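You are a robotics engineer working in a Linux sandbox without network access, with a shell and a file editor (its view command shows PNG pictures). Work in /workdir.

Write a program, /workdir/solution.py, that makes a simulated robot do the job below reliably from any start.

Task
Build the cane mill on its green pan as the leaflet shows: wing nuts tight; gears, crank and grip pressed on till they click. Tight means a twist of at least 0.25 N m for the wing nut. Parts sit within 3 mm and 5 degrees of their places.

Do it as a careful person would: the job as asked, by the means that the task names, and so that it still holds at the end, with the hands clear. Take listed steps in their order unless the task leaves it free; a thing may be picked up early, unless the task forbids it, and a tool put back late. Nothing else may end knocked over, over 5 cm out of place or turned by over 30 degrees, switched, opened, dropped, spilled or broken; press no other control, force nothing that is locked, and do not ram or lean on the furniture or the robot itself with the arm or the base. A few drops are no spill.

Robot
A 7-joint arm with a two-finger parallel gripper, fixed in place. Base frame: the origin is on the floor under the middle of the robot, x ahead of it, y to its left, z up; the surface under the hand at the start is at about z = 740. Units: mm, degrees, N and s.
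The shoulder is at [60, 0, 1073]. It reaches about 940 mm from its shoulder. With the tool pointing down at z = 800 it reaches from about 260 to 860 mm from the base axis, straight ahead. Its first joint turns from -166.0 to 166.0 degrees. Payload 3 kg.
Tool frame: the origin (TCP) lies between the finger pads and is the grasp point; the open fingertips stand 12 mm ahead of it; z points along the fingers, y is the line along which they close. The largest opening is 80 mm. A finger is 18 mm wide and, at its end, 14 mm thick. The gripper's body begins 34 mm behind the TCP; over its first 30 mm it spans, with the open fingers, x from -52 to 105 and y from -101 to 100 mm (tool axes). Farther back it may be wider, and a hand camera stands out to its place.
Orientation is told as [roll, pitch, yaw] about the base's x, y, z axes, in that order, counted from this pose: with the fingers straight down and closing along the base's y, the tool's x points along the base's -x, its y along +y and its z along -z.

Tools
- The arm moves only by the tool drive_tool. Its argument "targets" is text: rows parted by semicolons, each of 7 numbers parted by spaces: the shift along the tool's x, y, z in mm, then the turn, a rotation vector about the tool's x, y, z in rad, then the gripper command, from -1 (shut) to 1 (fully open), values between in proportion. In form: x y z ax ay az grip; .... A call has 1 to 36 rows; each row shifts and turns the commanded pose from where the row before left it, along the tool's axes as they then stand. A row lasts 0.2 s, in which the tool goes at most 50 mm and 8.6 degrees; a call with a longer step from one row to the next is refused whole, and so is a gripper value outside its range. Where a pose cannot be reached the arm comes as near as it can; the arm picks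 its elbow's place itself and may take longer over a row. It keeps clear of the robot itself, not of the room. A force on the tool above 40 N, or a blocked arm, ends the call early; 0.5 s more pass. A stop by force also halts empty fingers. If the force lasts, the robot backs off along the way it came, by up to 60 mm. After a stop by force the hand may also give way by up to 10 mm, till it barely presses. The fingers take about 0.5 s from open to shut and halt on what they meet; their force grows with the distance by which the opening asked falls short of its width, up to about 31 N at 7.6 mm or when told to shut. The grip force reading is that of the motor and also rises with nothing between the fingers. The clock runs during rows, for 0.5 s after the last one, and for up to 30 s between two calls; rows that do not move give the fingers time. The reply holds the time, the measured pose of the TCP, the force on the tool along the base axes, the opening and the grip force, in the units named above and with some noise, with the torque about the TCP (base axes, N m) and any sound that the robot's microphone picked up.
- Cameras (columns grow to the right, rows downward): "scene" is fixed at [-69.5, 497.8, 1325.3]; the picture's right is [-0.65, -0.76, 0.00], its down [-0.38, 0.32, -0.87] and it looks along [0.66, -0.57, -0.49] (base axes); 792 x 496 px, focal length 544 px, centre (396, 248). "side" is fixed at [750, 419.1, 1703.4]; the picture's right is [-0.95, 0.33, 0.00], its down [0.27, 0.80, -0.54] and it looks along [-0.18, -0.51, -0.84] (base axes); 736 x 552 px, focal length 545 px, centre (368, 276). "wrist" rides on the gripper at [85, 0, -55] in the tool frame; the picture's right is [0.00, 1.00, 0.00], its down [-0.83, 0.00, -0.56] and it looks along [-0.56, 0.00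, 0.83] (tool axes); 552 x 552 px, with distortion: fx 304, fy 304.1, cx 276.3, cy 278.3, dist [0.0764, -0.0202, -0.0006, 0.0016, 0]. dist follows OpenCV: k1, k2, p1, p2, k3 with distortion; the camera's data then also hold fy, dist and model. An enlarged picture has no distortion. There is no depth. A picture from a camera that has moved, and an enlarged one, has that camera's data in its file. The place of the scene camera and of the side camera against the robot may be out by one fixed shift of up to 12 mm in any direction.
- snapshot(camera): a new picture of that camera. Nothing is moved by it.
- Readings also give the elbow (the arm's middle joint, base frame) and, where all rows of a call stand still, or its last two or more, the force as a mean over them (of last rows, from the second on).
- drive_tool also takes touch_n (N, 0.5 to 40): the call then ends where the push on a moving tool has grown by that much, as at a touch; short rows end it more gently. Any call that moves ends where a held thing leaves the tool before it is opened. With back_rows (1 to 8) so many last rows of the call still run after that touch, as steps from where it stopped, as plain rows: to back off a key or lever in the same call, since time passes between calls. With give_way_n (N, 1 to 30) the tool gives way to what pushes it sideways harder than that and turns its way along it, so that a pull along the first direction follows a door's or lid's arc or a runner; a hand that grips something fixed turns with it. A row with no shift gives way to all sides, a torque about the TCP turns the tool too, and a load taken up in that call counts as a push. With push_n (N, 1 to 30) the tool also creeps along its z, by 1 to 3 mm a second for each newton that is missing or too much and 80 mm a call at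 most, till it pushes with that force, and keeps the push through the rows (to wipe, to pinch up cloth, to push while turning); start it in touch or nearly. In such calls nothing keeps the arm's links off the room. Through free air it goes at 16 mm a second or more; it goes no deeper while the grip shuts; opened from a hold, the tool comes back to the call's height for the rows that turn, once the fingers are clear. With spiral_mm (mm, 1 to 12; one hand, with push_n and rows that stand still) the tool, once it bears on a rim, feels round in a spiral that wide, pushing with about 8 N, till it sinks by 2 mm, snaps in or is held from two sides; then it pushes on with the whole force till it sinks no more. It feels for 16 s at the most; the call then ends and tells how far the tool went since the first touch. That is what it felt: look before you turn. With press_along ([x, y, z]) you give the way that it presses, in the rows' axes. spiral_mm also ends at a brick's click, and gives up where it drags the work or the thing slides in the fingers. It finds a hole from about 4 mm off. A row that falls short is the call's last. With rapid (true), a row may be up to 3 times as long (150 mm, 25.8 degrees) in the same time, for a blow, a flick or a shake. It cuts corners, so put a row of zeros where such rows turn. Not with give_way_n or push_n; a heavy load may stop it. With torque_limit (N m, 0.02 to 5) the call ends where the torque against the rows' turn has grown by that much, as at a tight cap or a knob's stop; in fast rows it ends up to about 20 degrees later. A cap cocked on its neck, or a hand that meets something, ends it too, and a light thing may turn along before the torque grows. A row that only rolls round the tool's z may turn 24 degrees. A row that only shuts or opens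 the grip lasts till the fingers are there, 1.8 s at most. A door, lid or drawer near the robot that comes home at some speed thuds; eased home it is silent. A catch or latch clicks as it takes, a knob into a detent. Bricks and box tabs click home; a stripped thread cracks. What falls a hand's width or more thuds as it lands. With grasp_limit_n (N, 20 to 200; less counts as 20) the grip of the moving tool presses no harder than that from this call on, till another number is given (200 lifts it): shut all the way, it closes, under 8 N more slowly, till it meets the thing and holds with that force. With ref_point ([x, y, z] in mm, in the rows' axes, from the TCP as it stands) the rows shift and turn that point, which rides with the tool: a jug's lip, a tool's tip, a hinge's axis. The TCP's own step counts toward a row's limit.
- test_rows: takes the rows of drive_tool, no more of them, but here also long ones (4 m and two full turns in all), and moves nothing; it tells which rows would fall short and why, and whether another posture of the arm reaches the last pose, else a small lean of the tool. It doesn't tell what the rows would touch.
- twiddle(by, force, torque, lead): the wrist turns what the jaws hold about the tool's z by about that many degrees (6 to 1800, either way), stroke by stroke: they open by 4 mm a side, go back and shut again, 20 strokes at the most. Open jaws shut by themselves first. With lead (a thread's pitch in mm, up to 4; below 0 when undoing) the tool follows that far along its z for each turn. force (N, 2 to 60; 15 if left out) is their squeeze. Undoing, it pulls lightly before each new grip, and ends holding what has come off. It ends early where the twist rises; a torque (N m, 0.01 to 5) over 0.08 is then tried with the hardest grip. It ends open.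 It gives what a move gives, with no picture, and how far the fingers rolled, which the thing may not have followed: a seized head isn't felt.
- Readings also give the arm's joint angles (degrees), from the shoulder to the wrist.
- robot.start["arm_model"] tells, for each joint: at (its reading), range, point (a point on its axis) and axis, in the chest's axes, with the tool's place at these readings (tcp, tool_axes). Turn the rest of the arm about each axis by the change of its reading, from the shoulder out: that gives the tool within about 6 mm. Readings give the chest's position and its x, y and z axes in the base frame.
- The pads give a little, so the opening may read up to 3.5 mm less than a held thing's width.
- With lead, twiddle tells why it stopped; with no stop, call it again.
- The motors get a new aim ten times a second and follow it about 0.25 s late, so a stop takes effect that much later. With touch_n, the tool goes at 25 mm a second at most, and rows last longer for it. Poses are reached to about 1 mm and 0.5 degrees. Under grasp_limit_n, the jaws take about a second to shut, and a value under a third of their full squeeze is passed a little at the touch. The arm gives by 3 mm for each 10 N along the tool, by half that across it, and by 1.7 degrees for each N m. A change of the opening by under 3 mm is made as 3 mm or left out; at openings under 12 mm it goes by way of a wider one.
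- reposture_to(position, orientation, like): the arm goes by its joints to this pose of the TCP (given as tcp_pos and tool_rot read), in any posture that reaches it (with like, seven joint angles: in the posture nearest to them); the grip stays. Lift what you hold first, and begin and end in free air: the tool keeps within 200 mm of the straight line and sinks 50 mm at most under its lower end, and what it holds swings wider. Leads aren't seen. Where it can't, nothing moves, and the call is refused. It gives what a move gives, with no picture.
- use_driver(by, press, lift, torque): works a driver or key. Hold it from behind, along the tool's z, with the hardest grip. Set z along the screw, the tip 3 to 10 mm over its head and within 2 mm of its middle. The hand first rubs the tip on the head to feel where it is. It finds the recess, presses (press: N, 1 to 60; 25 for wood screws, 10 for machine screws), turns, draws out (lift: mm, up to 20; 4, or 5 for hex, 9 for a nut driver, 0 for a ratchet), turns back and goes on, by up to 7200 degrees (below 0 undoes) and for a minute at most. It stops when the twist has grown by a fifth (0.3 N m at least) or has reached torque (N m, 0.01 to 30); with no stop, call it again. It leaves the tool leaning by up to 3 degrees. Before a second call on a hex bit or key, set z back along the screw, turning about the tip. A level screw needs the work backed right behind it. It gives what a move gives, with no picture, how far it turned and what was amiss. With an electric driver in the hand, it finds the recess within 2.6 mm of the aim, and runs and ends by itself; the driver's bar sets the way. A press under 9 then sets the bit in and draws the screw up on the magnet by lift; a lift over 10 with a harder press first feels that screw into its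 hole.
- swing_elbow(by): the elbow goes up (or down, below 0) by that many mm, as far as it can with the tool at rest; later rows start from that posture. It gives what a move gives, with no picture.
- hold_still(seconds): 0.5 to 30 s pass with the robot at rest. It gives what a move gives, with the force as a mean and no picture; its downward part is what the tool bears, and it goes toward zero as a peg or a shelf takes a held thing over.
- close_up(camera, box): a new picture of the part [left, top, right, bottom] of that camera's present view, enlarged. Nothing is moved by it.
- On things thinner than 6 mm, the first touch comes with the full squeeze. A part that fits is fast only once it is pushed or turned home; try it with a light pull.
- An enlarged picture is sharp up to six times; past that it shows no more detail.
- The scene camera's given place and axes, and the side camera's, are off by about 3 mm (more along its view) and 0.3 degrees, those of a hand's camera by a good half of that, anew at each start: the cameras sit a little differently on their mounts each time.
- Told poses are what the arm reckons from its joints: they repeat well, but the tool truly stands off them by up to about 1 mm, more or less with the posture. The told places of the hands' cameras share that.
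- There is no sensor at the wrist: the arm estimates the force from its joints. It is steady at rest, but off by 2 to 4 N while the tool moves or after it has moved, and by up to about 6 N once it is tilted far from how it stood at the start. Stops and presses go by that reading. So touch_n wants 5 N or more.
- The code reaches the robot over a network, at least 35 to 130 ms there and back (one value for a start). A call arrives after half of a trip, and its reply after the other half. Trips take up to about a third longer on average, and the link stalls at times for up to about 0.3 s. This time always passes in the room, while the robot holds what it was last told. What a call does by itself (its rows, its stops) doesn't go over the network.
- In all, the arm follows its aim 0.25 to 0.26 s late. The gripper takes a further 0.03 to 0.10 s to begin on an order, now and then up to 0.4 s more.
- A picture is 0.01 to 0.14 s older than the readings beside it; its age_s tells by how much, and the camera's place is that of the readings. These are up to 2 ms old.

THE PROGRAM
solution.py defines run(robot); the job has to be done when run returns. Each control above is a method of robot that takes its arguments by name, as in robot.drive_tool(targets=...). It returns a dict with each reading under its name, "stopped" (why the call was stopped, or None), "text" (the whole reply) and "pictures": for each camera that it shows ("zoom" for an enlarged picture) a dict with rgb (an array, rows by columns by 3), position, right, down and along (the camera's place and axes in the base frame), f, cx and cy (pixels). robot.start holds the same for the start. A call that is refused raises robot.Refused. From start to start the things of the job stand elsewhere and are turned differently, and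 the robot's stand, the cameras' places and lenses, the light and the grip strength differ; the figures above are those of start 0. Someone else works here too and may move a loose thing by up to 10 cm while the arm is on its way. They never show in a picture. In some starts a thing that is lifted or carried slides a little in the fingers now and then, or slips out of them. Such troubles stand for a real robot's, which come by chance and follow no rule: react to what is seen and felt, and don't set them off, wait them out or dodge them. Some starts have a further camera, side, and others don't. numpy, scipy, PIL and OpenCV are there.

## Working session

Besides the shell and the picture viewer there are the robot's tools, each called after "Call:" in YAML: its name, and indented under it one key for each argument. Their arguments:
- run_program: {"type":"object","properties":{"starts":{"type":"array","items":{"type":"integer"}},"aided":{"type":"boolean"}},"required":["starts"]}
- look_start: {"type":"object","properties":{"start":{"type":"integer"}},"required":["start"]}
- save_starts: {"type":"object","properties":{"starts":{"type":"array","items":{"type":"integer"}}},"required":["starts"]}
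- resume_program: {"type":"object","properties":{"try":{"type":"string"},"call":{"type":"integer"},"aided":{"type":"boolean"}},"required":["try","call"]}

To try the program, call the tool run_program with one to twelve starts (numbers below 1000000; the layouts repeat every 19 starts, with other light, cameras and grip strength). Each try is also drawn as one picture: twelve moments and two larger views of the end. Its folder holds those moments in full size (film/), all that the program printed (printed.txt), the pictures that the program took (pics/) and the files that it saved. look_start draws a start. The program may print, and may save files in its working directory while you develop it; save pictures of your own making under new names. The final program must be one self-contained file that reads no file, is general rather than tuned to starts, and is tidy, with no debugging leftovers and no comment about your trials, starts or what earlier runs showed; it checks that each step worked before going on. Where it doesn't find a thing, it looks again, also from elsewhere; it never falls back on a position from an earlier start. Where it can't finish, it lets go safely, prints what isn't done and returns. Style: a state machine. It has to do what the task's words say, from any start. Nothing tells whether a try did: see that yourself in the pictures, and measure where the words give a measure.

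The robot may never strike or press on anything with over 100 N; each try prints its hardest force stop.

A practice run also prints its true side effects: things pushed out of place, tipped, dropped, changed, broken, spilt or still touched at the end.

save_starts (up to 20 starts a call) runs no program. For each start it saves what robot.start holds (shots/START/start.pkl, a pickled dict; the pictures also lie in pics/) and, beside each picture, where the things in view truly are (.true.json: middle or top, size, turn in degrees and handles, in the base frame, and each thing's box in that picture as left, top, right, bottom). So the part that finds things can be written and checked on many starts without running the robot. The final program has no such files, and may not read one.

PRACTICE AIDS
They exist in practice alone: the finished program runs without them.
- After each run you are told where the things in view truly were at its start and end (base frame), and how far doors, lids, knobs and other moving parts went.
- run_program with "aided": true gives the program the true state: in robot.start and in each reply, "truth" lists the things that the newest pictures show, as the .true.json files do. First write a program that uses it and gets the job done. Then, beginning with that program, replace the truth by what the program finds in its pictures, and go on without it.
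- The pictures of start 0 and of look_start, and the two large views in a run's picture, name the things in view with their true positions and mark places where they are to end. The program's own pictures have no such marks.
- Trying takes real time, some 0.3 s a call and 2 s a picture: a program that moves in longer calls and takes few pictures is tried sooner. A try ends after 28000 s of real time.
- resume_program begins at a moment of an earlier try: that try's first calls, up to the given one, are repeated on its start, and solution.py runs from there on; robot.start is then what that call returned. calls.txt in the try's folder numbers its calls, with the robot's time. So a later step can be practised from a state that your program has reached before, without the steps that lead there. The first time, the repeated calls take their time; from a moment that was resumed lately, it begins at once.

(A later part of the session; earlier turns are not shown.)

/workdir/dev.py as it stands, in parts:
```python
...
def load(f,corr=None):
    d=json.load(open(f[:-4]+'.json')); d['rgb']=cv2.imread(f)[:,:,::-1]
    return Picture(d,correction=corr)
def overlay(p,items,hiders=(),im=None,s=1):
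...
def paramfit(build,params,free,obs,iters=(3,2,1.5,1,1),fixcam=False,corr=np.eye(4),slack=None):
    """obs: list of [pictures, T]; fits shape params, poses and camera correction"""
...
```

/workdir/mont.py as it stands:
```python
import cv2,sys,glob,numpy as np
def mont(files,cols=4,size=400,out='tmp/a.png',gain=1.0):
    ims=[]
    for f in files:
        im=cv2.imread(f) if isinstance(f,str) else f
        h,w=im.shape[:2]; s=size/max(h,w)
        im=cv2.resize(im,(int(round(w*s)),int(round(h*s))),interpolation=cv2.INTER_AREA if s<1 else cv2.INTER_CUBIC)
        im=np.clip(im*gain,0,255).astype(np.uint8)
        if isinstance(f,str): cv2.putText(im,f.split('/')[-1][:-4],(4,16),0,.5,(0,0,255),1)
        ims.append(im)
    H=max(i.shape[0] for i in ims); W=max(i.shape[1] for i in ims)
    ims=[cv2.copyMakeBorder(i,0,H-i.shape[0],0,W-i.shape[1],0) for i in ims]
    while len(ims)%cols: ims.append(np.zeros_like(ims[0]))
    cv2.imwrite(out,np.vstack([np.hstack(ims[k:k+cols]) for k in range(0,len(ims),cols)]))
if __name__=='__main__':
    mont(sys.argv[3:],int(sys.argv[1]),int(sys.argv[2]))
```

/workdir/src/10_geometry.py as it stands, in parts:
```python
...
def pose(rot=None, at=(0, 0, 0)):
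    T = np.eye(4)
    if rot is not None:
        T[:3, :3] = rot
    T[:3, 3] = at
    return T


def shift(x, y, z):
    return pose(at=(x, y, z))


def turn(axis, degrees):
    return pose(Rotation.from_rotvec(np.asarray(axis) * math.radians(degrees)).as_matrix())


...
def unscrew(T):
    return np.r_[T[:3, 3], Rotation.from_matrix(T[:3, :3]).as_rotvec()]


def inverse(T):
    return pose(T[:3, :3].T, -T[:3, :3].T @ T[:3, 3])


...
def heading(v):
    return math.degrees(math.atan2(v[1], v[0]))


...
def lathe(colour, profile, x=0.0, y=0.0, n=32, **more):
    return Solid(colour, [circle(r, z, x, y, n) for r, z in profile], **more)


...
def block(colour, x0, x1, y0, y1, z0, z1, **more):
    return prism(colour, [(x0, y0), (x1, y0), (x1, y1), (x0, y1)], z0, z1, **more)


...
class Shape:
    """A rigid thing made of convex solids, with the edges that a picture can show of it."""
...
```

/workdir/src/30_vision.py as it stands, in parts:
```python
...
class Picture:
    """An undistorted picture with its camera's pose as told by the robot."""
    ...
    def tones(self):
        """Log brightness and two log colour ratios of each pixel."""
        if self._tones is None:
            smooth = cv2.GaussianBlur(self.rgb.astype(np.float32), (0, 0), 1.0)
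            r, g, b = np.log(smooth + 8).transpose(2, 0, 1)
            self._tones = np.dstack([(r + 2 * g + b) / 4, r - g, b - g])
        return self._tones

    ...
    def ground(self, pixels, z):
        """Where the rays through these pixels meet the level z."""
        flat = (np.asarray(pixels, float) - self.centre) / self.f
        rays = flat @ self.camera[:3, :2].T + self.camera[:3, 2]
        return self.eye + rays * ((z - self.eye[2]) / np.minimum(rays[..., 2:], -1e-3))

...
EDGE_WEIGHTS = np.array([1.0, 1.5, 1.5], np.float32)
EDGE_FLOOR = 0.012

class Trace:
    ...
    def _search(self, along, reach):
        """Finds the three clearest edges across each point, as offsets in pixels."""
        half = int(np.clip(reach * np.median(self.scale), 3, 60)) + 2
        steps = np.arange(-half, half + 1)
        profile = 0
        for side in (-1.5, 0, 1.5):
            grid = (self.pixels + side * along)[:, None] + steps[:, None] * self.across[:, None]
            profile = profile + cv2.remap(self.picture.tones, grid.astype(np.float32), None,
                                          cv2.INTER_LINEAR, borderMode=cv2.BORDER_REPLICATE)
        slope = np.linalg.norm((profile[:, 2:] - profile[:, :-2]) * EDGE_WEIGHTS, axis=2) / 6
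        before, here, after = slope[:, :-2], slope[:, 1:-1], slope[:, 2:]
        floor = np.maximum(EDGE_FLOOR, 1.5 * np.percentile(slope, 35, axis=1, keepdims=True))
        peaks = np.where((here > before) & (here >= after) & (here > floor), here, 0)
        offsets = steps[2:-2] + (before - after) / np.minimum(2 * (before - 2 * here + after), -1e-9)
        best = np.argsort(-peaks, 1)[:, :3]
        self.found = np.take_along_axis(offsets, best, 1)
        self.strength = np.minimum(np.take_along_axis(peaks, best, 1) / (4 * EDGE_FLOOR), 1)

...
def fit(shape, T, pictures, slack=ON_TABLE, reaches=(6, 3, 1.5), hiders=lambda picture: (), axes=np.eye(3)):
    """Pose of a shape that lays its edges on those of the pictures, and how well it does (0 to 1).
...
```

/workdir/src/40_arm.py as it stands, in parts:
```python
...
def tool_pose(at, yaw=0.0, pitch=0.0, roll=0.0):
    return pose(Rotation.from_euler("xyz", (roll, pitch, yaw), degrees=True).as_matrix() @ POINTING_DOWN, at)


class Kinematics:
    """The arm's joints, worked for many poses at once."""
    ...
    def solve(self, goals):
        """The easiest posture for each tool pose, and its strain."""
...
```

```bash
cd /workdir; cat > build.sh <<'EOF'
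#!/bin/bash
# usage: build.sh [extra file]  -> solution.py
cd /workdir; cat src/*.py $@ > solution.py; python3 -m py_compile solution.py
EOF
chmod +x build.sh; mkdir -p exp; cat > exp/e1.py <<'EOF'
import pickle,time
CAM_P=np.array([85.3,0,-55.8]); CAM_A=np.array([-0.5622,0,0.827])
def run(robot):
    K=Kinematics(robot.start); out=[]
    def T(r): return tool_pose(r['tcp_pos'],*r['tool_rot'][::-1])
    def repo(G):
        q,st=K.solve([G])
        if not np.isfinite(st[0]): return None
        rpy=Rotation.from_matrix(G[:3,:3]@POINTING_DOWN).as_euler('xyz',degrees=True)
        try: r=robot.reposture_to(position=[float(v) for v in G[:3,3]],orientation=[float(v) for v in rpy],like=[float(v) for v in np.degrees(q[0])])
        except robot.Refused as e: print('refused',e); return None
        print('repo',r['clock'],np.round(unscrew(inverse(G)@T(r))*np.repeat([1,57.3],3),2),np.round(np.degrees(q[0])),r['joint angles'],r['stopped'])
        return r
    r=repo(tool_pose((550,0,1120))); print(r['text'])
    for row in ['0 0 0 0 0 0 1']*2+['0.3 0 0 0 0 0 1']*5+['-0.3 0 0 0 0 0 1']*5+['0 0.3 0 0 0 0 1']*4+['0 -0.3 0 0 0 0 1']*4+['0 0 0.3 0 0 0 1']*4+['0 0 -0.3 0 0 0 1']*4+['0 0 0 0.004 0 0 1']*3+['0 0 0 0 0 0.004 1']*3+['20 0 0 0 0 0 1','0 0 0 0 0 0 1','-20 0 0 0 0 0 1','0 0 0 0 0 0 1']:
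        r=robot.drive_tool(targets=row); print(row,r['clock'],r['tcp_pos'],r['tool_rot'],r['contact_force'])
    print(robot.test_rows(targets='-100 0 0 0 0 0 1; -400 0 0 0 0 0 1; 400 0 0 0 0 0 1'))
    def view(tag,P,d,yaw,pitch,size,info=None):
        R=tool_pose((0,0,0),yaw,pitch)[:3,:3]
        while True:
            p=P-d*(R@CAM_A)-R@CAM_P
            if p[2]>975: break
            d+=10
        r=repo(pose(R,p))
        if r is None: return
        h=int(min(275,max(46,304*size/2/d)))
        z=robot.close_up(camera='wrist',box=[276-h,276-h,276+h,276+h])
        out.append((tag,z['pictures']['zoom'],r,info))
    B=np.array([600,30,790.])
    for d,yaw,pitch,size in ((250,0,20,400),(450,0,20,420),(300,90,5,380),(300,-80,5,380),(350,170,-5,400),(420,0,-15,420),(230,40,30,300),(330,-40,-10,400)):
        view('base',B,d,yaw,pitch,size)
    seen=set()
    for t in robot.start['truth']:
        if (t['name'],t['tilt']>45) in seen: continue
        seen.add((t['name'],t['tilt']>45))
        P=np.array(t['centre']); az=heading(P)
        for yaw,pitch in ((0,25),(0,-15),(80,-15),(-80,-15),(0,0)):
            view(t['name'],P,240,az+yaw,pitch,max(t['size'])*1.3,t)
    for g in (1,0,-0.5):
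        r=robot.drive_tool(targets='0 0 0 0 0 0 %f'%g); r=robot.hold_still(seconds=0.5)
        for box in ([0,0,552,552],[100,250,452,552]):
            z=robot.close_up(camera='wrist',box=box); print(z['text'],r['grip_width'])
            out.append(('fingers',z['pictures']['zoom'],r,None))
    pickle.dump((robot.start,out),open('out.pkl','wb'))
EOF
./build.sh exp/e1.py
```

```text
(no output)
```

Call:
run_program:
  starts: [9]
  aided: true

```text
start 9: the program ran to its end; ended at 247 s after 162 calls; force stops 0; side effects: none; picture: runs/007_start9/film.png
truly, at the start (base frame, mm): side roller middle [757.0, 461.0, 767.0], turned -83.0 degrees; side roller middle [727.0, 81.0, 810.0], turned -57.0 degrees; drive roller middle [766.0, 329.0, 822.0], turned -7.0 degrees; spacer sleeve middle [536.0, 394.0, 796.0], turned -98.0 degrees; spacer sleeve middle [525.0, 315.0, 796.0], turned -98.0 degrees; mill bridge middle [643.0, -384.0, 750.0], turned -88.0 degrees; juice strainer middle [327.0, 90.0, 756.0], turned 18.0 degrees; wing nut middle [357.0, 342.0, 751.0], turned -140.0 degrees; wing nut middle [436.0, 291.0, 751.0], turned -153.0 degrees; brass gear middle [426.0, -274.0, 754.0], turned 85.0 degrees; steel gear middle [696.0, -97.0, 752.0], turned 100.0 degrees; steel gear middle [400.0, -389.0, 752.0], turned 64.0 degrees; mill crank middle [286.0, -115.0, 752.0], turned -108.0 degrees; crank grip middle [761.0, -297.0, 754.0], turned -168.0 degrees; peg board middle [530.0, 355.0, 754.0], turned -98.0 degrees; roller rack middle [635.0, 367.0, 749.0], turned -87.0 degrees
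truly, at the end (base frame, mm): side roller middle [757.0, 461.0, 767.0], turned -83.0 degrees; side roller middle [727.0, 81.0, 810.0], turned -57.0 degrees; drive roller middle [766.0, 329.0, 822.0], turned -7.0 degrees; spacer sleeve middle [536.0, 394.0, 796.0], turned -98.0 degrees; spacer sleeve middle [525.0, 315.0, 796.0], turned -98.0 degrees; mill bridge middle [643.0, -384.0, 750.0], turned -88.0 degrees; juice strainer middle [327.0, 90.0, 756.0], turned 18.0 degrees; wing nut middle [357.0, 342.0, 751.0], turned -140.0 degrees; wing nut middle [436.0, 291.0, 751.0], turned -153.0 degrees; brass gear middle [426.0, -274.0, 754.0], turned 85.0 degrees; steel gear middle [696.0, -97.0, 752.0], turned 100.0 degrees; steel gear middle [400.0, -389.0, 752.0], turned 64.0 degrees; mill crank middle [286.0, -115.0, 752.0], turned -108.0 degrees; crank grip middle [761.0, -297.0, 754.0], turned -168.0 degrees; peg board middle [530.0, 355.0, 754.0], turned -98.0 degrees; roller rack middle [635.0, 367.0, 749.0], turned -87.0 degrees
16.1, 60.1, 109.6] None
repo 181.8 [-0.53  0.06  0.48  0.2  -0.   -0.03] [ -9.   5.   0. 127.  -0.  48.  -1.] [-8.8, 5.0, 0.0, 127.1, -0.2, 47.8, -0.8] None
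repo 183.9 [ 0.03 -0.11  0.18  0.04 -0.2  -0.1 ] [-26. -30.   0. 159.  -2.  75.  -3.] [-25.0, -29.7, -0.8, 159.5, -2.0, 75.0, -2.9] None
repo 188.1 [ 0.14 -0.07  0.59 -0.03  0.   -0.1 ] [ -73.  -29.   -0.  160.   13.   60. -139.] [-69.6, -29.3, -4.0, 160.5, 10.8, 59.1, -137.5] None
repo 192.2 [-0.13  0.14  0.32 -0.08 -0.1   0.08] [-24.   4.   0. 134.   1.  27.  -3.] [-29.8, 4.2, 6.2, 133.5, 0.6, 27.3, -2.8] None
repo 195.6 [-0.31  0.04  0.16 -0.06  0.3  -0.21] [ -43.   47.    2.   61.   14.   75. -104.] [-43.1, 47.3, 2.8, 61.3, 12.9, 74.3, -103.8] None
repo 201.4 [ 0.68  0.44  0.1   0.25 -0.1   0.17] [ -3.  43.  -2.  68. -14.  71. 102.] [-2.3, 43.8, -3.1, 67.6, -13.5, 71.2, 101.6] None
repo 204.8 [-0.09 -0.48  0.38  0.1  -0.1   0.08] [-23.  24.  -0. 100.  -0.  56.  -2.] [-23.1, 23.5, -0.1, 100.1, 0.0, 56.3, -1.9] None
repo 208.2 [ 0.1  -0.75  0.11 -0.09  0.    0.19] [37. 28.  0. 90.  1. 87.  3.] [35.7, 27.9, 1.1, 89.8, 0.8, 87.2, 3.0] None
repo 212.1 [-0.47 -0.43  0.2   0.03 -0.2   0.11] [ 39. -25.   0. 165.  -3.  25.   7.] [38.5, -24.8, 0.3, 164.7, -2.9, 25.0, 7.5] None
repo 215.8 [ 0.08 -0.05 -0.05 -0.17 -0.1   0.11] [  13.   12.    1.  117.   18.   55. -111.] [13.5, 12.6, 0.3, 116.5, 18.1, 55.2, -110.9] None
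repo 219.5 [ 0.27  0.42  0.18 -0.2   0.2   0.01] [ 38.  -4.   0. 138.  -0.  46.   4.] [29.8, -3.7, 7.9, 137.6, 1.0, 46.2, 3.2] None
repo 223.0 [ 0.02  0.07  0.07  0.23 -0.   -0.07] [ 32.  52.   0.  50.   1. 103.   2.] [32.3, 51.9, 0.0, 50.3, 0.7, 102.8, 2.2] None
repo 226.8 [ 0.03  0.18  0.31  0.06 -0.1   0.22] [ 34. -10.   0. 150.  -2.  25.   6.] [32.9, -9.5, 0.9, 149.8, -2.1, 24.7, 5.7] None
repo 230.4 [-0.13  0.31  0.14  0.11  0.1   0.02] [  10.   27.    1.   94.   16.   62. -107.] [8.9, 27.2, 3.2, 94.6, 15.2, 61.2, -106.0] None
repo 236.5 [-0.1   0.89  0.24 -0.14 -0.2   0.22] [ 55.  31.  -2.  88. -15.  65. 110.] [56.4, 31.4, -3.8, 87.7, -14.2, 65.1, 109.8] None
repo 240.0 [-0.43 -0.27 -0.05 -0.3   0.   -0.07] [ 33.  10.   0. 120.  -0.  50.   3.] [30.8, 9.7, 2.2, 119.9, -0.1, 50.4, 3.0] None
1.05 times; it has an f, cx and cy of its own 80.0
1.60 times; it has an f, cx and cy of its own 80.0
1.05 times; it has an f, cx and cy of its own 40.0
1.60 times; it has an f, cx and cy of its own 40.0
1.05 times; it has an f, cx and cy of its own 20.0
1.60 times; it has an f, cx and cy of its own 20.0
```

```bash
cd /workdir; head -66 runs/007_start9/printed.txt | cut -c1-420; grep -c refused runs/007_start9/printed.txt; grep refused runs/007_start9/printed.txt | head -3
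```

```text
repo 2.4 [ 0.6 -0.6  0.  -0.1 -0.   0.1] [  0. -12.   0. 125.  -0.  67.   0.] [1.0, -11.9, -1.0, 124.6, -0.1, 67.3, 0.2] None
clock: 2.4
tcp_pos: [549.4, -0.6, 1120.0]
tool_rot: [0.1, 0.0, -0.1]
contact_force: [-0.7, -0.4, -1.6]
ft_torque: [0.08, -0.18, 0.08]
grip_width: 80.0
grip_force: 0.1
joint angles: [1.0, -11.9, -1.0, 124.6, -0.1, 67.3, 0.2]
elbow: [75.1, -1.0, 1399.1]
chest position: [0.0, 0.0, 1073.0]
chest axes: [[1.0, -0.0001, 0.0], [0.0001, 1.0, 0.0], [0.0, 0.0, 1.0]]
0 0 0 0 0 0 1 3.2 [550.2, -0.3, 1120.1] [0.0, 0.0, -0.1] [-0.5, 0.0, -1.2]
0 0 0 0 0 0 1 4.0 [550.1, -0.3, 1120.1] [0.0, 0.0, -0.1] [-0.5, 0.0, -1.2]
0.3 0 0 0 0 0 1 4.9 [550.1, -0.3, 1120.1] [0.0, 0.0, -0.1] [-0.5, 0.0, -1.2]
0.3 0 0 0 0 0 1 5.7 [549.6, -0.0, 1119.8] [0.0, 0.0, -0.1] [-0.1, -2.5, -1.9]
0.3 0 0 0 0 0 1 6.6 [549.6, -0.2, 1119.9] [0.0, 0.0, -0.1] [-0.1, -2.5, -1.8]
0.3 0 0 0 0 0 1 7.4 [549.6, -0.1, 1119.9] [0.0, 0.0, -0.1] [-0.1, -2.4, -1.8]
0.3 0 0 0 0 0 1 8.2 [548.4, -0.5, 1119.8] [0.0, 0.0, -0.1] [-0.9, -2.7, -0.7]
-0.3 0 0 0 0 0 1 9.1 [548.5, -0.5, 1119.9] [0.0, 0.0, -0.1] [-0.8, -2.6, -0.7]
-0.3 0 0 0 0 0 1 9.9 [549.4, -0.0, 1120.0] [0.0, 0.0, -0.1] [-1.7, -1.9, -1.6]
-0.3 0 0 0 0 0 1 10.8 [549.4, -0.0, 1120.0] [0.0, 0.0, -0.1] [-1.7, -1.9, -1.6]
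-0.3 0 0 0 0 0 1 11.6 [549.4, -0.0, 1120.0] [0.0, 0.0, -0.1] [-1.6, -1.9, -1.6]
-0.3 0 0 0 0 0 1 12.4 [549.4, -0.0, 1120.0] [0.0, 0.0, -0.1] [-1.7, -1.8, -1.7]
0 0.3 0 0 0 0 1 13.3 [550.4, 0.2, 1119.8] [0.0, 0.0, -0.1] [-0.8, -2.0, -1.9]
0 0.3 0 0 0 0 1 14.1 [550.3, 0.1, 1119.8] [0.0, 0.0, -0.1] [-0.7, -2.1, -1.9]
0 0.3 0 0 0 0 1 14.9 [550.3, 1.4, 1119.8] [0.0, 0.0, -0.1] [-0.1, -1.6, -2.4]
0 0.3 0 0 0 0 1 15.8 [550.3, 1.3, 1119.8] [0.0, 0.0, -0.1] [-0.1, -1.6, -2.4]
0 -0.3 0 0 0 0 1 16.6 [550.3, 1.3, 1119.8] [0.0, 0.0, -0.1] [-0.2, -1.7, -2.4]
0 -0.3 0 0 0 0 1 17.5 [550.3, 1.3, 1119.8] [0.0, 0.0, -0.1] [-0.1, -1.5, -2.4]
0 -0.3 0 0 0 0 1 18.3 [550.6, 0.1, 1119.9] [0.0, 0.0, -0.1] [-0.2, -0.4, -1.6]
0 -0.3 0 0 0 0 1 19.1 [550.5, 0.2, 1119.9] [0.0, 0.0, -0.1] [-0.2, -0.4, -1.6]
0 0 0.3 0 0 0 1 20.0 [550.5, 0.2, 1119.9] [0.0, 0.0, -0.1] [-0.2, -0.3, -1.5]
0 0 0.3 0 0 0 1 20.8 [550.5, 0.2, 1119.9] [0.0, 0.0, -0.1] [-0.3, -0.3, -1.6]
0 0 0.3 0 0 0 1 21.6 [550.4, 0.3, 1118.9] [0.0, 0.0, -0.1] [-0.5, -1.1, -1.8]
0 0 0.3 0 0 0 1 22.5 [550.4, 0.3, 1118.9] [0.0, 0.0, -0.1] [-0.4, -1.2, -1.8]
0 0 -0.3 0 0 0 1 23.3 [550.4, 0.3, 1118.9] [0.0, 0.0, -0.1] [-0.5, -1.1, -1.7]
0 0 -0.3 0 0 0 1 24.2 [550.4, 0.3, 1118.9] [0.0, 0.0, -0.1] [-0.4, -1.1, -1.8]
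0 0 -0.3 0 0 0 1 25.0 [550.3, 0.0, 1120.2] [0.0, 0.0, -0.1] [-0.4, -1.4, -2.2]
0 0 -0.3 0 0 0 1 25.8 [550.3, 0.0, 1120.1] [0.0, 0.0, -0.1] [-0.4, -1.3, -2.2]
0 0 0 0.004 0 0 1 26.7 [550.3, 0.0, 1120.2] [0.0, 0.0, -0.1] [-0.4, -1.4, -2.2]
0 0 0 0.004 0 0 1 27.5 [550.3, 0.2, 1120.2] [-0.5, -0.1, -0.1] [0.0, -0.9, -1.5]
0 0 0 0.004 0 0 1 28.4 [550.3, 0.1, 1120.2] [-0.5, -0.1, -0.1] [0.1, -0.9, -1.4]
0 0 0 0 0 0.004 1 29.2 [550.3, 0.1, 1120.2] [-0.5, -0.1, -0.1] [0.0, -1.2, -1.4]
0 0 0 0 0 0.004 1 30.0 [550.3, 0.1, 1120.2] [-0.5, -0.1, -0.6] [0.4, -1.3, -2.3]
0 0 0 0 0 0.004 1 30.9 [550.3, 0.1, 1120.2] [-0.5, -0.1, -0.6] [0.5, -1.3, -2.2]
20 0 0 0 0 0 1 31.8 [529.7, 0.2, 1120.3] [-0.6, -0.1, -0.6] [0.2, -0.8, -0.8]
0 0 0 0 0 0 1 32.7 [530.0, 0.1, 1120.1] [-0.6, 0.1, -0.6] [-0.1, -0.9, -0.3]
-20 0 0 0 0 0 1 33.5 [550.1, -0.3, 1119.9] [-0.6, 0.1, -0.6] [-1.2, -1.6, -1.1]
0 0 0 0 0 0 1 34.3 [550.0, -0.2, 1119.5] [-0.6, 0.1, -0.6] [-0.7, -1.7, -1.3]
{'stopped': None, 'text': 'would fall short: row 2, 3 (row 2: the arm is stretched; short by 229.0 mm and 0.0 degrees; another posture of the arm reaches the last pose)', 'would fall short': 'row 2, 3 (row 2: the arm is stretched; short by 229.0 mm and 0.0 degrees; another posture of the arm reaches the last pose)', 'truth': [{'name': 'side roller', 'centre': [757.0, 461.0, 767.0], 'size': [54.0, 54.0, 140.0], 'yaw':
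repo 36.1 [-0.07 -0.4   0.32 -0.13  0.1   0.09] [  3.  15.   0. 110.   1.  75.   2.] [2.2, 14.7, 0.6, 110.4, 1.0, 75.0, 2.5] None
repo 37.5 [-0.08 -0.3  -0.   -0.23 -0.2   0.09] [  3.   1.   0. 104.   1.  95.   3.] [2.2, 0.7, 0.7, 104.2, 1.2, 94.9, 2.9] None
repo 40.7 [ 0.52 -0.2  -0.02  0.31  0.1  -0.1 ] [ -3.   4.   0. 126.  -7.  50. -88.] [-2.2, 4.4, -0.5, 126.2, -6.7, 49.1, -88.4] None
repo 45.7 [ 0.49 -0.31 -0.02 -0.3  -0.2  -0.  ] [  9.   4.  -0. 127.   7.  50.  85.] [8.8, 3.8, 0.3, 126.9, 6.3, 49.3, 85.0] None
repo 52.7 [-0.01  0.28 -0.56 -0.23  0.   -0.3 ] [   0.   27.    0.   88.    1.   70. -170.] [-0.7, 27.1, 1.3, 88.3, 0.1, 69.6, -169.8] None
repo 57.1 [ 0.39 -0.5  -0.16 -0.15 -0.2  -0.09] [ 11.  23.  -1.  99. -14.  85. -26.] [10.5, 23.2, -0.9, 98.8, -14.1, 84.5, -25.7] None
repo 60.3 [-0.34 -0.3  -0.54 -0.2  -0.2  -0.  ] [ 17. -12.   0. 147. -13.  40.  67.] [16.3, -12.0, 0.7, 147.3, -13.1, 39.6, 66.7] None
repo 62.7 [ 0.3   0.13 -0.18 -0.04 -0.   -0.15] [ 34.  17.  -0. 115.  -1.  33.   4.] [33.6, 17.4, 0.6, 114.7, -1.6, 32.9, 3.8] None
repo 64.9 [ 0.05 -0.08  0.64  0.2  -0.   -0.06] [34. 41.  0. 73.  0. 67.  2.] [33.0, 40.5, 1.1, 73.0, -0.9, 66.5, 2.8] None
repo 67.6 [0.04 1.79 0.27 0.18 0.1  0.05] [  7.  52.  -0.  50.   0. 103.   0.] [6.9, 51.7, 0.2, 50.4, 0.0, 103.0, 0.7] None
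repo 71.9 [ 0.44 -0.    0.51 -0.06 -0.    0.15] [  7.  -1.   0. 139.  -0.  27.   1.] [6.9, -0.7, 0.2, 139.1, -0.3, 26.6, 1.1] None
repo 75.3 [-0.33  0.27  0.2  -0.21  0.2  -0.04] [ -10.   25.    1.   97.   17.   60. -103.] [-10.6, 25.2, 2.6, 97.4, 15.9, 59.7, -103.0] None
repo 81.2 [ 0.34  0.21  0.23 -0.01 -0.1  -0.04] [ 24.  26.  -2.  96. -16.  60. 104.] [25.7, 26.0, -4.0, 96.4, -15.4, 60.2, 103.7] None
repo 84.6 [-0.29  0.03  0.09 -0.2   0.   -0.04] [  7.  15.  -0. 112.  -0.  52.   1.] [6.9, 15.5, 0.0, 112.4, 0.2, 52.1, 0.4] None
repo 86.1 [ 0.02  0.32  0.45  0.26  0.2  -0.15] [ 25.  18.  -0. 114.  -1.  34.   3.] [25.1, 17.9, 0.3, 113.4, -1.6, 34.0, 3.3] None
0
```

```bash
cd /workdir; cat > /tmp/t.py <<'EOF'
import sys; sys.path.insert(0,'/workdir')
from dev import *
start,out=pickle.load(open('runs/007_start9/out.pkl','rb'))
def build(bp,br,bz,bi,pf,sx,sr,sz,sr2,ry,ro,ri,rz,dr,wz,s1,s2,sy,scr):
    S=[block(RED,-170,170,-100,55,0,29,outline=False),block(GREEN,-155,155,-48,48,30,37,outline=False),block(GREEN,-155,155,44,48,30,46,outline=False),block(GREEN,-155,155,-48,-44,30,46,outline=False),
       lathe(GREEN,[(ro,wz),(ro,rz)],y=ry)]
    S+=[lathe(BRASS,[(br,pf),(br,bz)],x=x) for x in (-bp,0,bp)]
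    S+=[lathe(STEEL,[(sr,pf),(sr,sz-2),(sr2,sz)],x=x,n=24) for x in (-sx,sx)]
    return Shape(S,[rim(bi,bz,x) for x in (-bp,0,bp)]+[rim(ri,rz,y=ry)]+[rim(scr,wz+.5,x,sy) for x in (-s2,-s1,s1,s2)])
P=dict(bp=56,br=15,bz=53.5,bi=8.2,pf=38,sx=125,sr=5,sz=176.5,sr2=4,ry=-71,ro=27,ri=24,rz=42.5,dr=8,wz=30,s1=60,s2=150,sy=-82,scr=4)
pics=[Picture(p) for tag,p,r,i in out if tag=='base']
p=pics[1]; L=p.tones; m=((L[...,2]<-.7)&(L[...,1]<.45)).astype(np.uint8); n,lab,st,c=cv2.connectedComponentsWithStats(m)
G=[p.ground(c[i],793) for i in range(1,n) if st[i,4]>150]; print(np.array(G))
G=np.array([g for g in G if abs(g[0]-600)<60 and abs(g[1])<150]); G=G[np.argsort(G[:,1])]
T=shift(*G[1][:2],740)@turn(Z,heading(G[0]-G[2]))
P,obs,corr=paramfit(build,P,[],[(pics,T)],iters=(6,6,4,3,3,2,2),slack=(1e3,1e3,1e3,1e3,1e3,1e3))
P,obs,corr=paramfit(build,P,[k for k in P if k not in('dr',)],obs,corr=corr,iters=(3,2,2,1.5,1,1,1),slack=(1e3,1e3,1e3,1e3,1e3,1e3))
print({k:round(float(v),2) for k,v in P.items()}); print(unscrew(obs[0][1])*np.repeat([1,57.3],3),unscrew(corr)*np.repeat([1,57.3],3))
pickle.dump((corr,obs[0][1]),open('tmp/corr9.pkl','wb'))
mont([overlay(p,[(build(**P),obs[0][1])]) for p in pics[:6]],3,552)
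EOF
time python3 /tmp/t.py
```

```text
[[580.26   0.53 793.  ]
 [579.7  -55.31 793.  ]
 [580.59  57.04 793.  ]]
{'bp': 56.17, 'br': 15.47, 'bz': 53.34, 'bi': 8.03, 'pf': 40.9, 'sx': 125.51, 'sr': 4.92, 'sz': 175.44, 'sr2': 4.04, 'ry': -71.18, 'ro': 27.23, 'ri': 22.84, 'rz': 41.04, 'dr': 8.0, 'wz': 29.93, 's1': 60.17, 's2': 150.42, 'sy': -82.4, 'scr': 3.69}
[580.52  -0.52 741.74   0.08   0.02 -90.08] [-0.62 -0.62  0.47 -0.11 -0.07  0.01]
real	0m1.766s
user	0m3.104s
sys	0m0.143s
```

View /workdir/tmp/a.png

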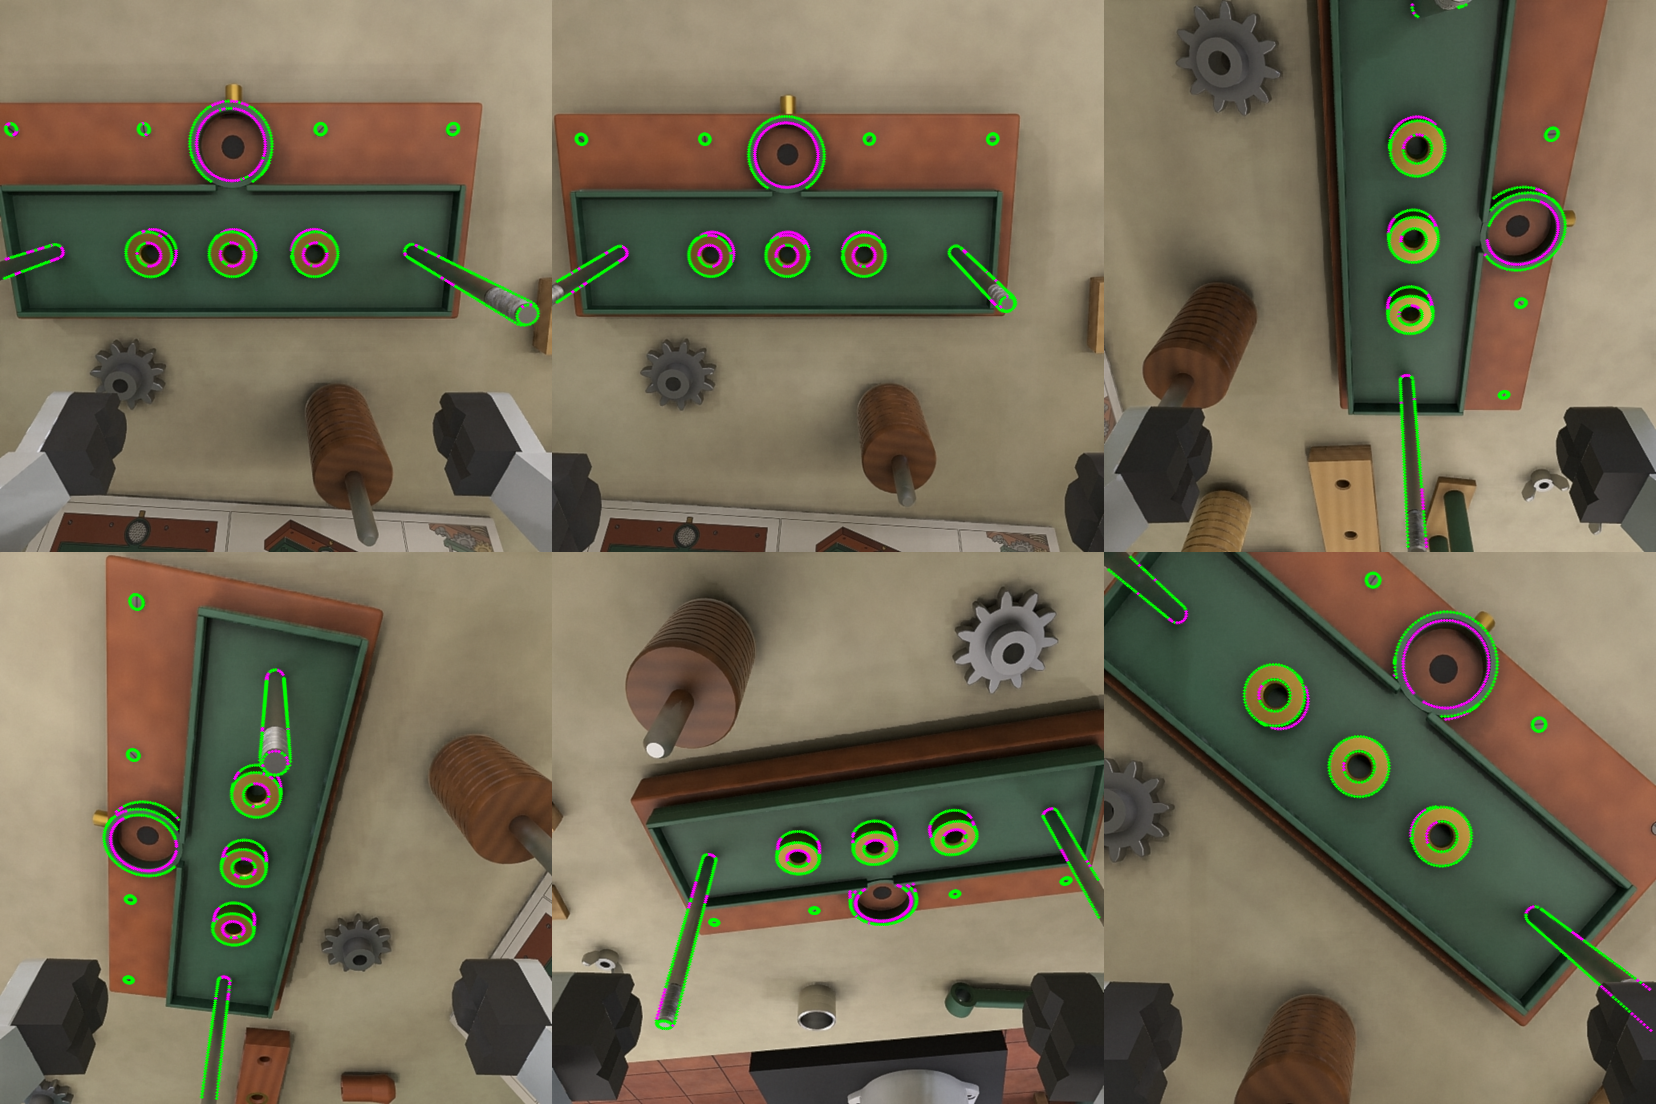

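```bash
cd /workdir; python3 - <<'EOF'
s=open('src/30_vision.py').read()
s=s.replace('''        """Log brightness and two log colour ratios of each pixel."""
        if self._tones is None:
            smooth = cv2.GaussianBlur(self.rgb.astype(np.float32), (0, 0), 1.0)
            r, g, b = np.log(smooth + 8).transpose(2, 0, 1)
            self._tones = np.dstack([(r + 2 * g + b) / 4, r - g, b - g])
''','''        """Brightness and two colour differences of each pixel."""
        if self._tones is None:
            r, g, b = cv2.GaussianBlur(self.rgb.astype(np.float32), (0, 0), 0.9).transpose(2, 0, 1)
            self._tones = np.dstack([(r + 2 * g + b) / 4, r - g, b - g])
''')
s=s.replace('''        floor = np.maximum(EDGE_FLOOR, 1.5 * np.percentile(slope, 35, axis=1, keepdims=True))
        peaks = np.where((here > before) & (here >= after) & (here > floor), here, 0)
''','''        contrast = here / (profile[:, 2:-2, 0] / 3 + 30)
        grain = 1.5 * np.percentile(slope, 25, axis=1, keepdims=True)
        peaks = np.where((here > before) & (here >= after) & (here > grain) & (contrast > EDGE_FLOOR), contrast, 0)
''').replace("EDGE_FLOOR = 0.012","EDGE_FLOOR = 0.009")
open('src/30_vision.py','w').write(s)
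EOF
cat > /tmp/t2.py <<'EOF'
import sys; sys.path.insert(0,'/workdir')
from dev import *
start,out=pickle.load(open('runs/007_start9/out.pkl','rb'))
src=open('/tmp/t.py').read(); exec(src[src.index('def build'):src.index('pics=')])
pics=[Picture(p) for tag,p,r,i in out if tag=='base']
corr,T=pickle.load(open('tmp/corr9.pkl','rb'))
for fixed in ([],['bp','sx','s1','s2']):
    P2,obs,corr=paramfit(build,P,[k for k in P if k not in ['dr','wz']+fixed],[(pics,T)],corr=corr,iters=(3,2,2,1.5,1,1,1),slack=(1e3,1e3,1e3,1e3,1e3,1e3))
    print({k:round(float(v),2) for k,v in P2.items()}); print(unscrew(obs[0][1])*np.repeat([1,57.3],3),unscrew(corr)*np.repeat([1,57.3],3))
    S=build(**P2)
    for p in pics:
        T1,sc=fit(S,obs[0][1],[p],(1e3,1e3,1e3,.01,.01,1e3),(2,1,1)); print(T1[:3,3]-obs[0][1][:3,3],round(heading(T1[:,0])-heading(obs[0][1][:,0]),2),round(sc,2))
pickle.dump((corr,obs[0][1]),open('tmp/corr9.pkl','wb'))
EOF
time python3 /tmp/t2.py
```

```text
{'bp': 56.23, 'br': 15.13, 'bz': 53.76, 'bi': 8.12, 'pf': 39.85, 'sx': 125.5, 'sr': 4.95, 'sz': 176.01, 'sr2': 3.95, 'ry': -71.28, 'ro': 27.15, 'ri': 23.49, 'rz': 41.73, 'dr': 8.0, 'wz': 30.0, 's1': 60.18, 's2': 150.48, 'sy': -82.32, 'scr': 3.95}
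[580.41  -0.58 741.27  -0.01   0.03 -90.1 ] [-0.53 -0.53  0.38 -0.09 -0.08  0.02]
[ 0.43  0.09 -0.25] 0.02 0.74
[-0.02  0.02 -0.46] -0.02 0.74
[ 0.11 -0.12  0.27] -0.03 0.84
[ 0.08 -0.    0.2 ] 0.03 0.81
[-0.06  0.05 -0.02] 0.03 0.83
[-0.17 -0.1  -0.02] 0.02 0.83
[-0.28  0.2   0.09] 0.05 0.75
{'bp': 56.0, 'br': 15.08, 'bz': 53.7, 'bi': 8.08, 'pf': 39.85, 'sx': 125.0, 'sr': 4.93, 'sz': 175.45, 'sr2': 3.95, 'ry': -71.0, 'ro': 27.05, 'ri': 23.39, 'rz': 41.71, 'dr': 8.0, 'wz': 30.0, 's1': 60.0, 's2': 150.0, 'sy': -82.04, 'scr': 3.93}
[580.5   -0.47 741.36  -0.01   0.02 -90.09] [-0.56 -0.62  1.63 -0.11 -0.08  0.01]
[ 0.47  0.08 -0.55] 0.02 0.73
[-0.07  0.02 -0.14] -0.02 0.73
[ 0.12 -0.08  0.19] -0.03 0.84
[ 0.08 -0.09  0.06] 0.03 0.81
[-0.    0.04  0.07] 0.04 0.83
[-0.16 -0.09 -0.28] 0.02 0.83
[-0.29  0.2   0.1 ] 0.05 0.75
real	0m2.261s
user	0m4.204s
sys	0m0.128s
```

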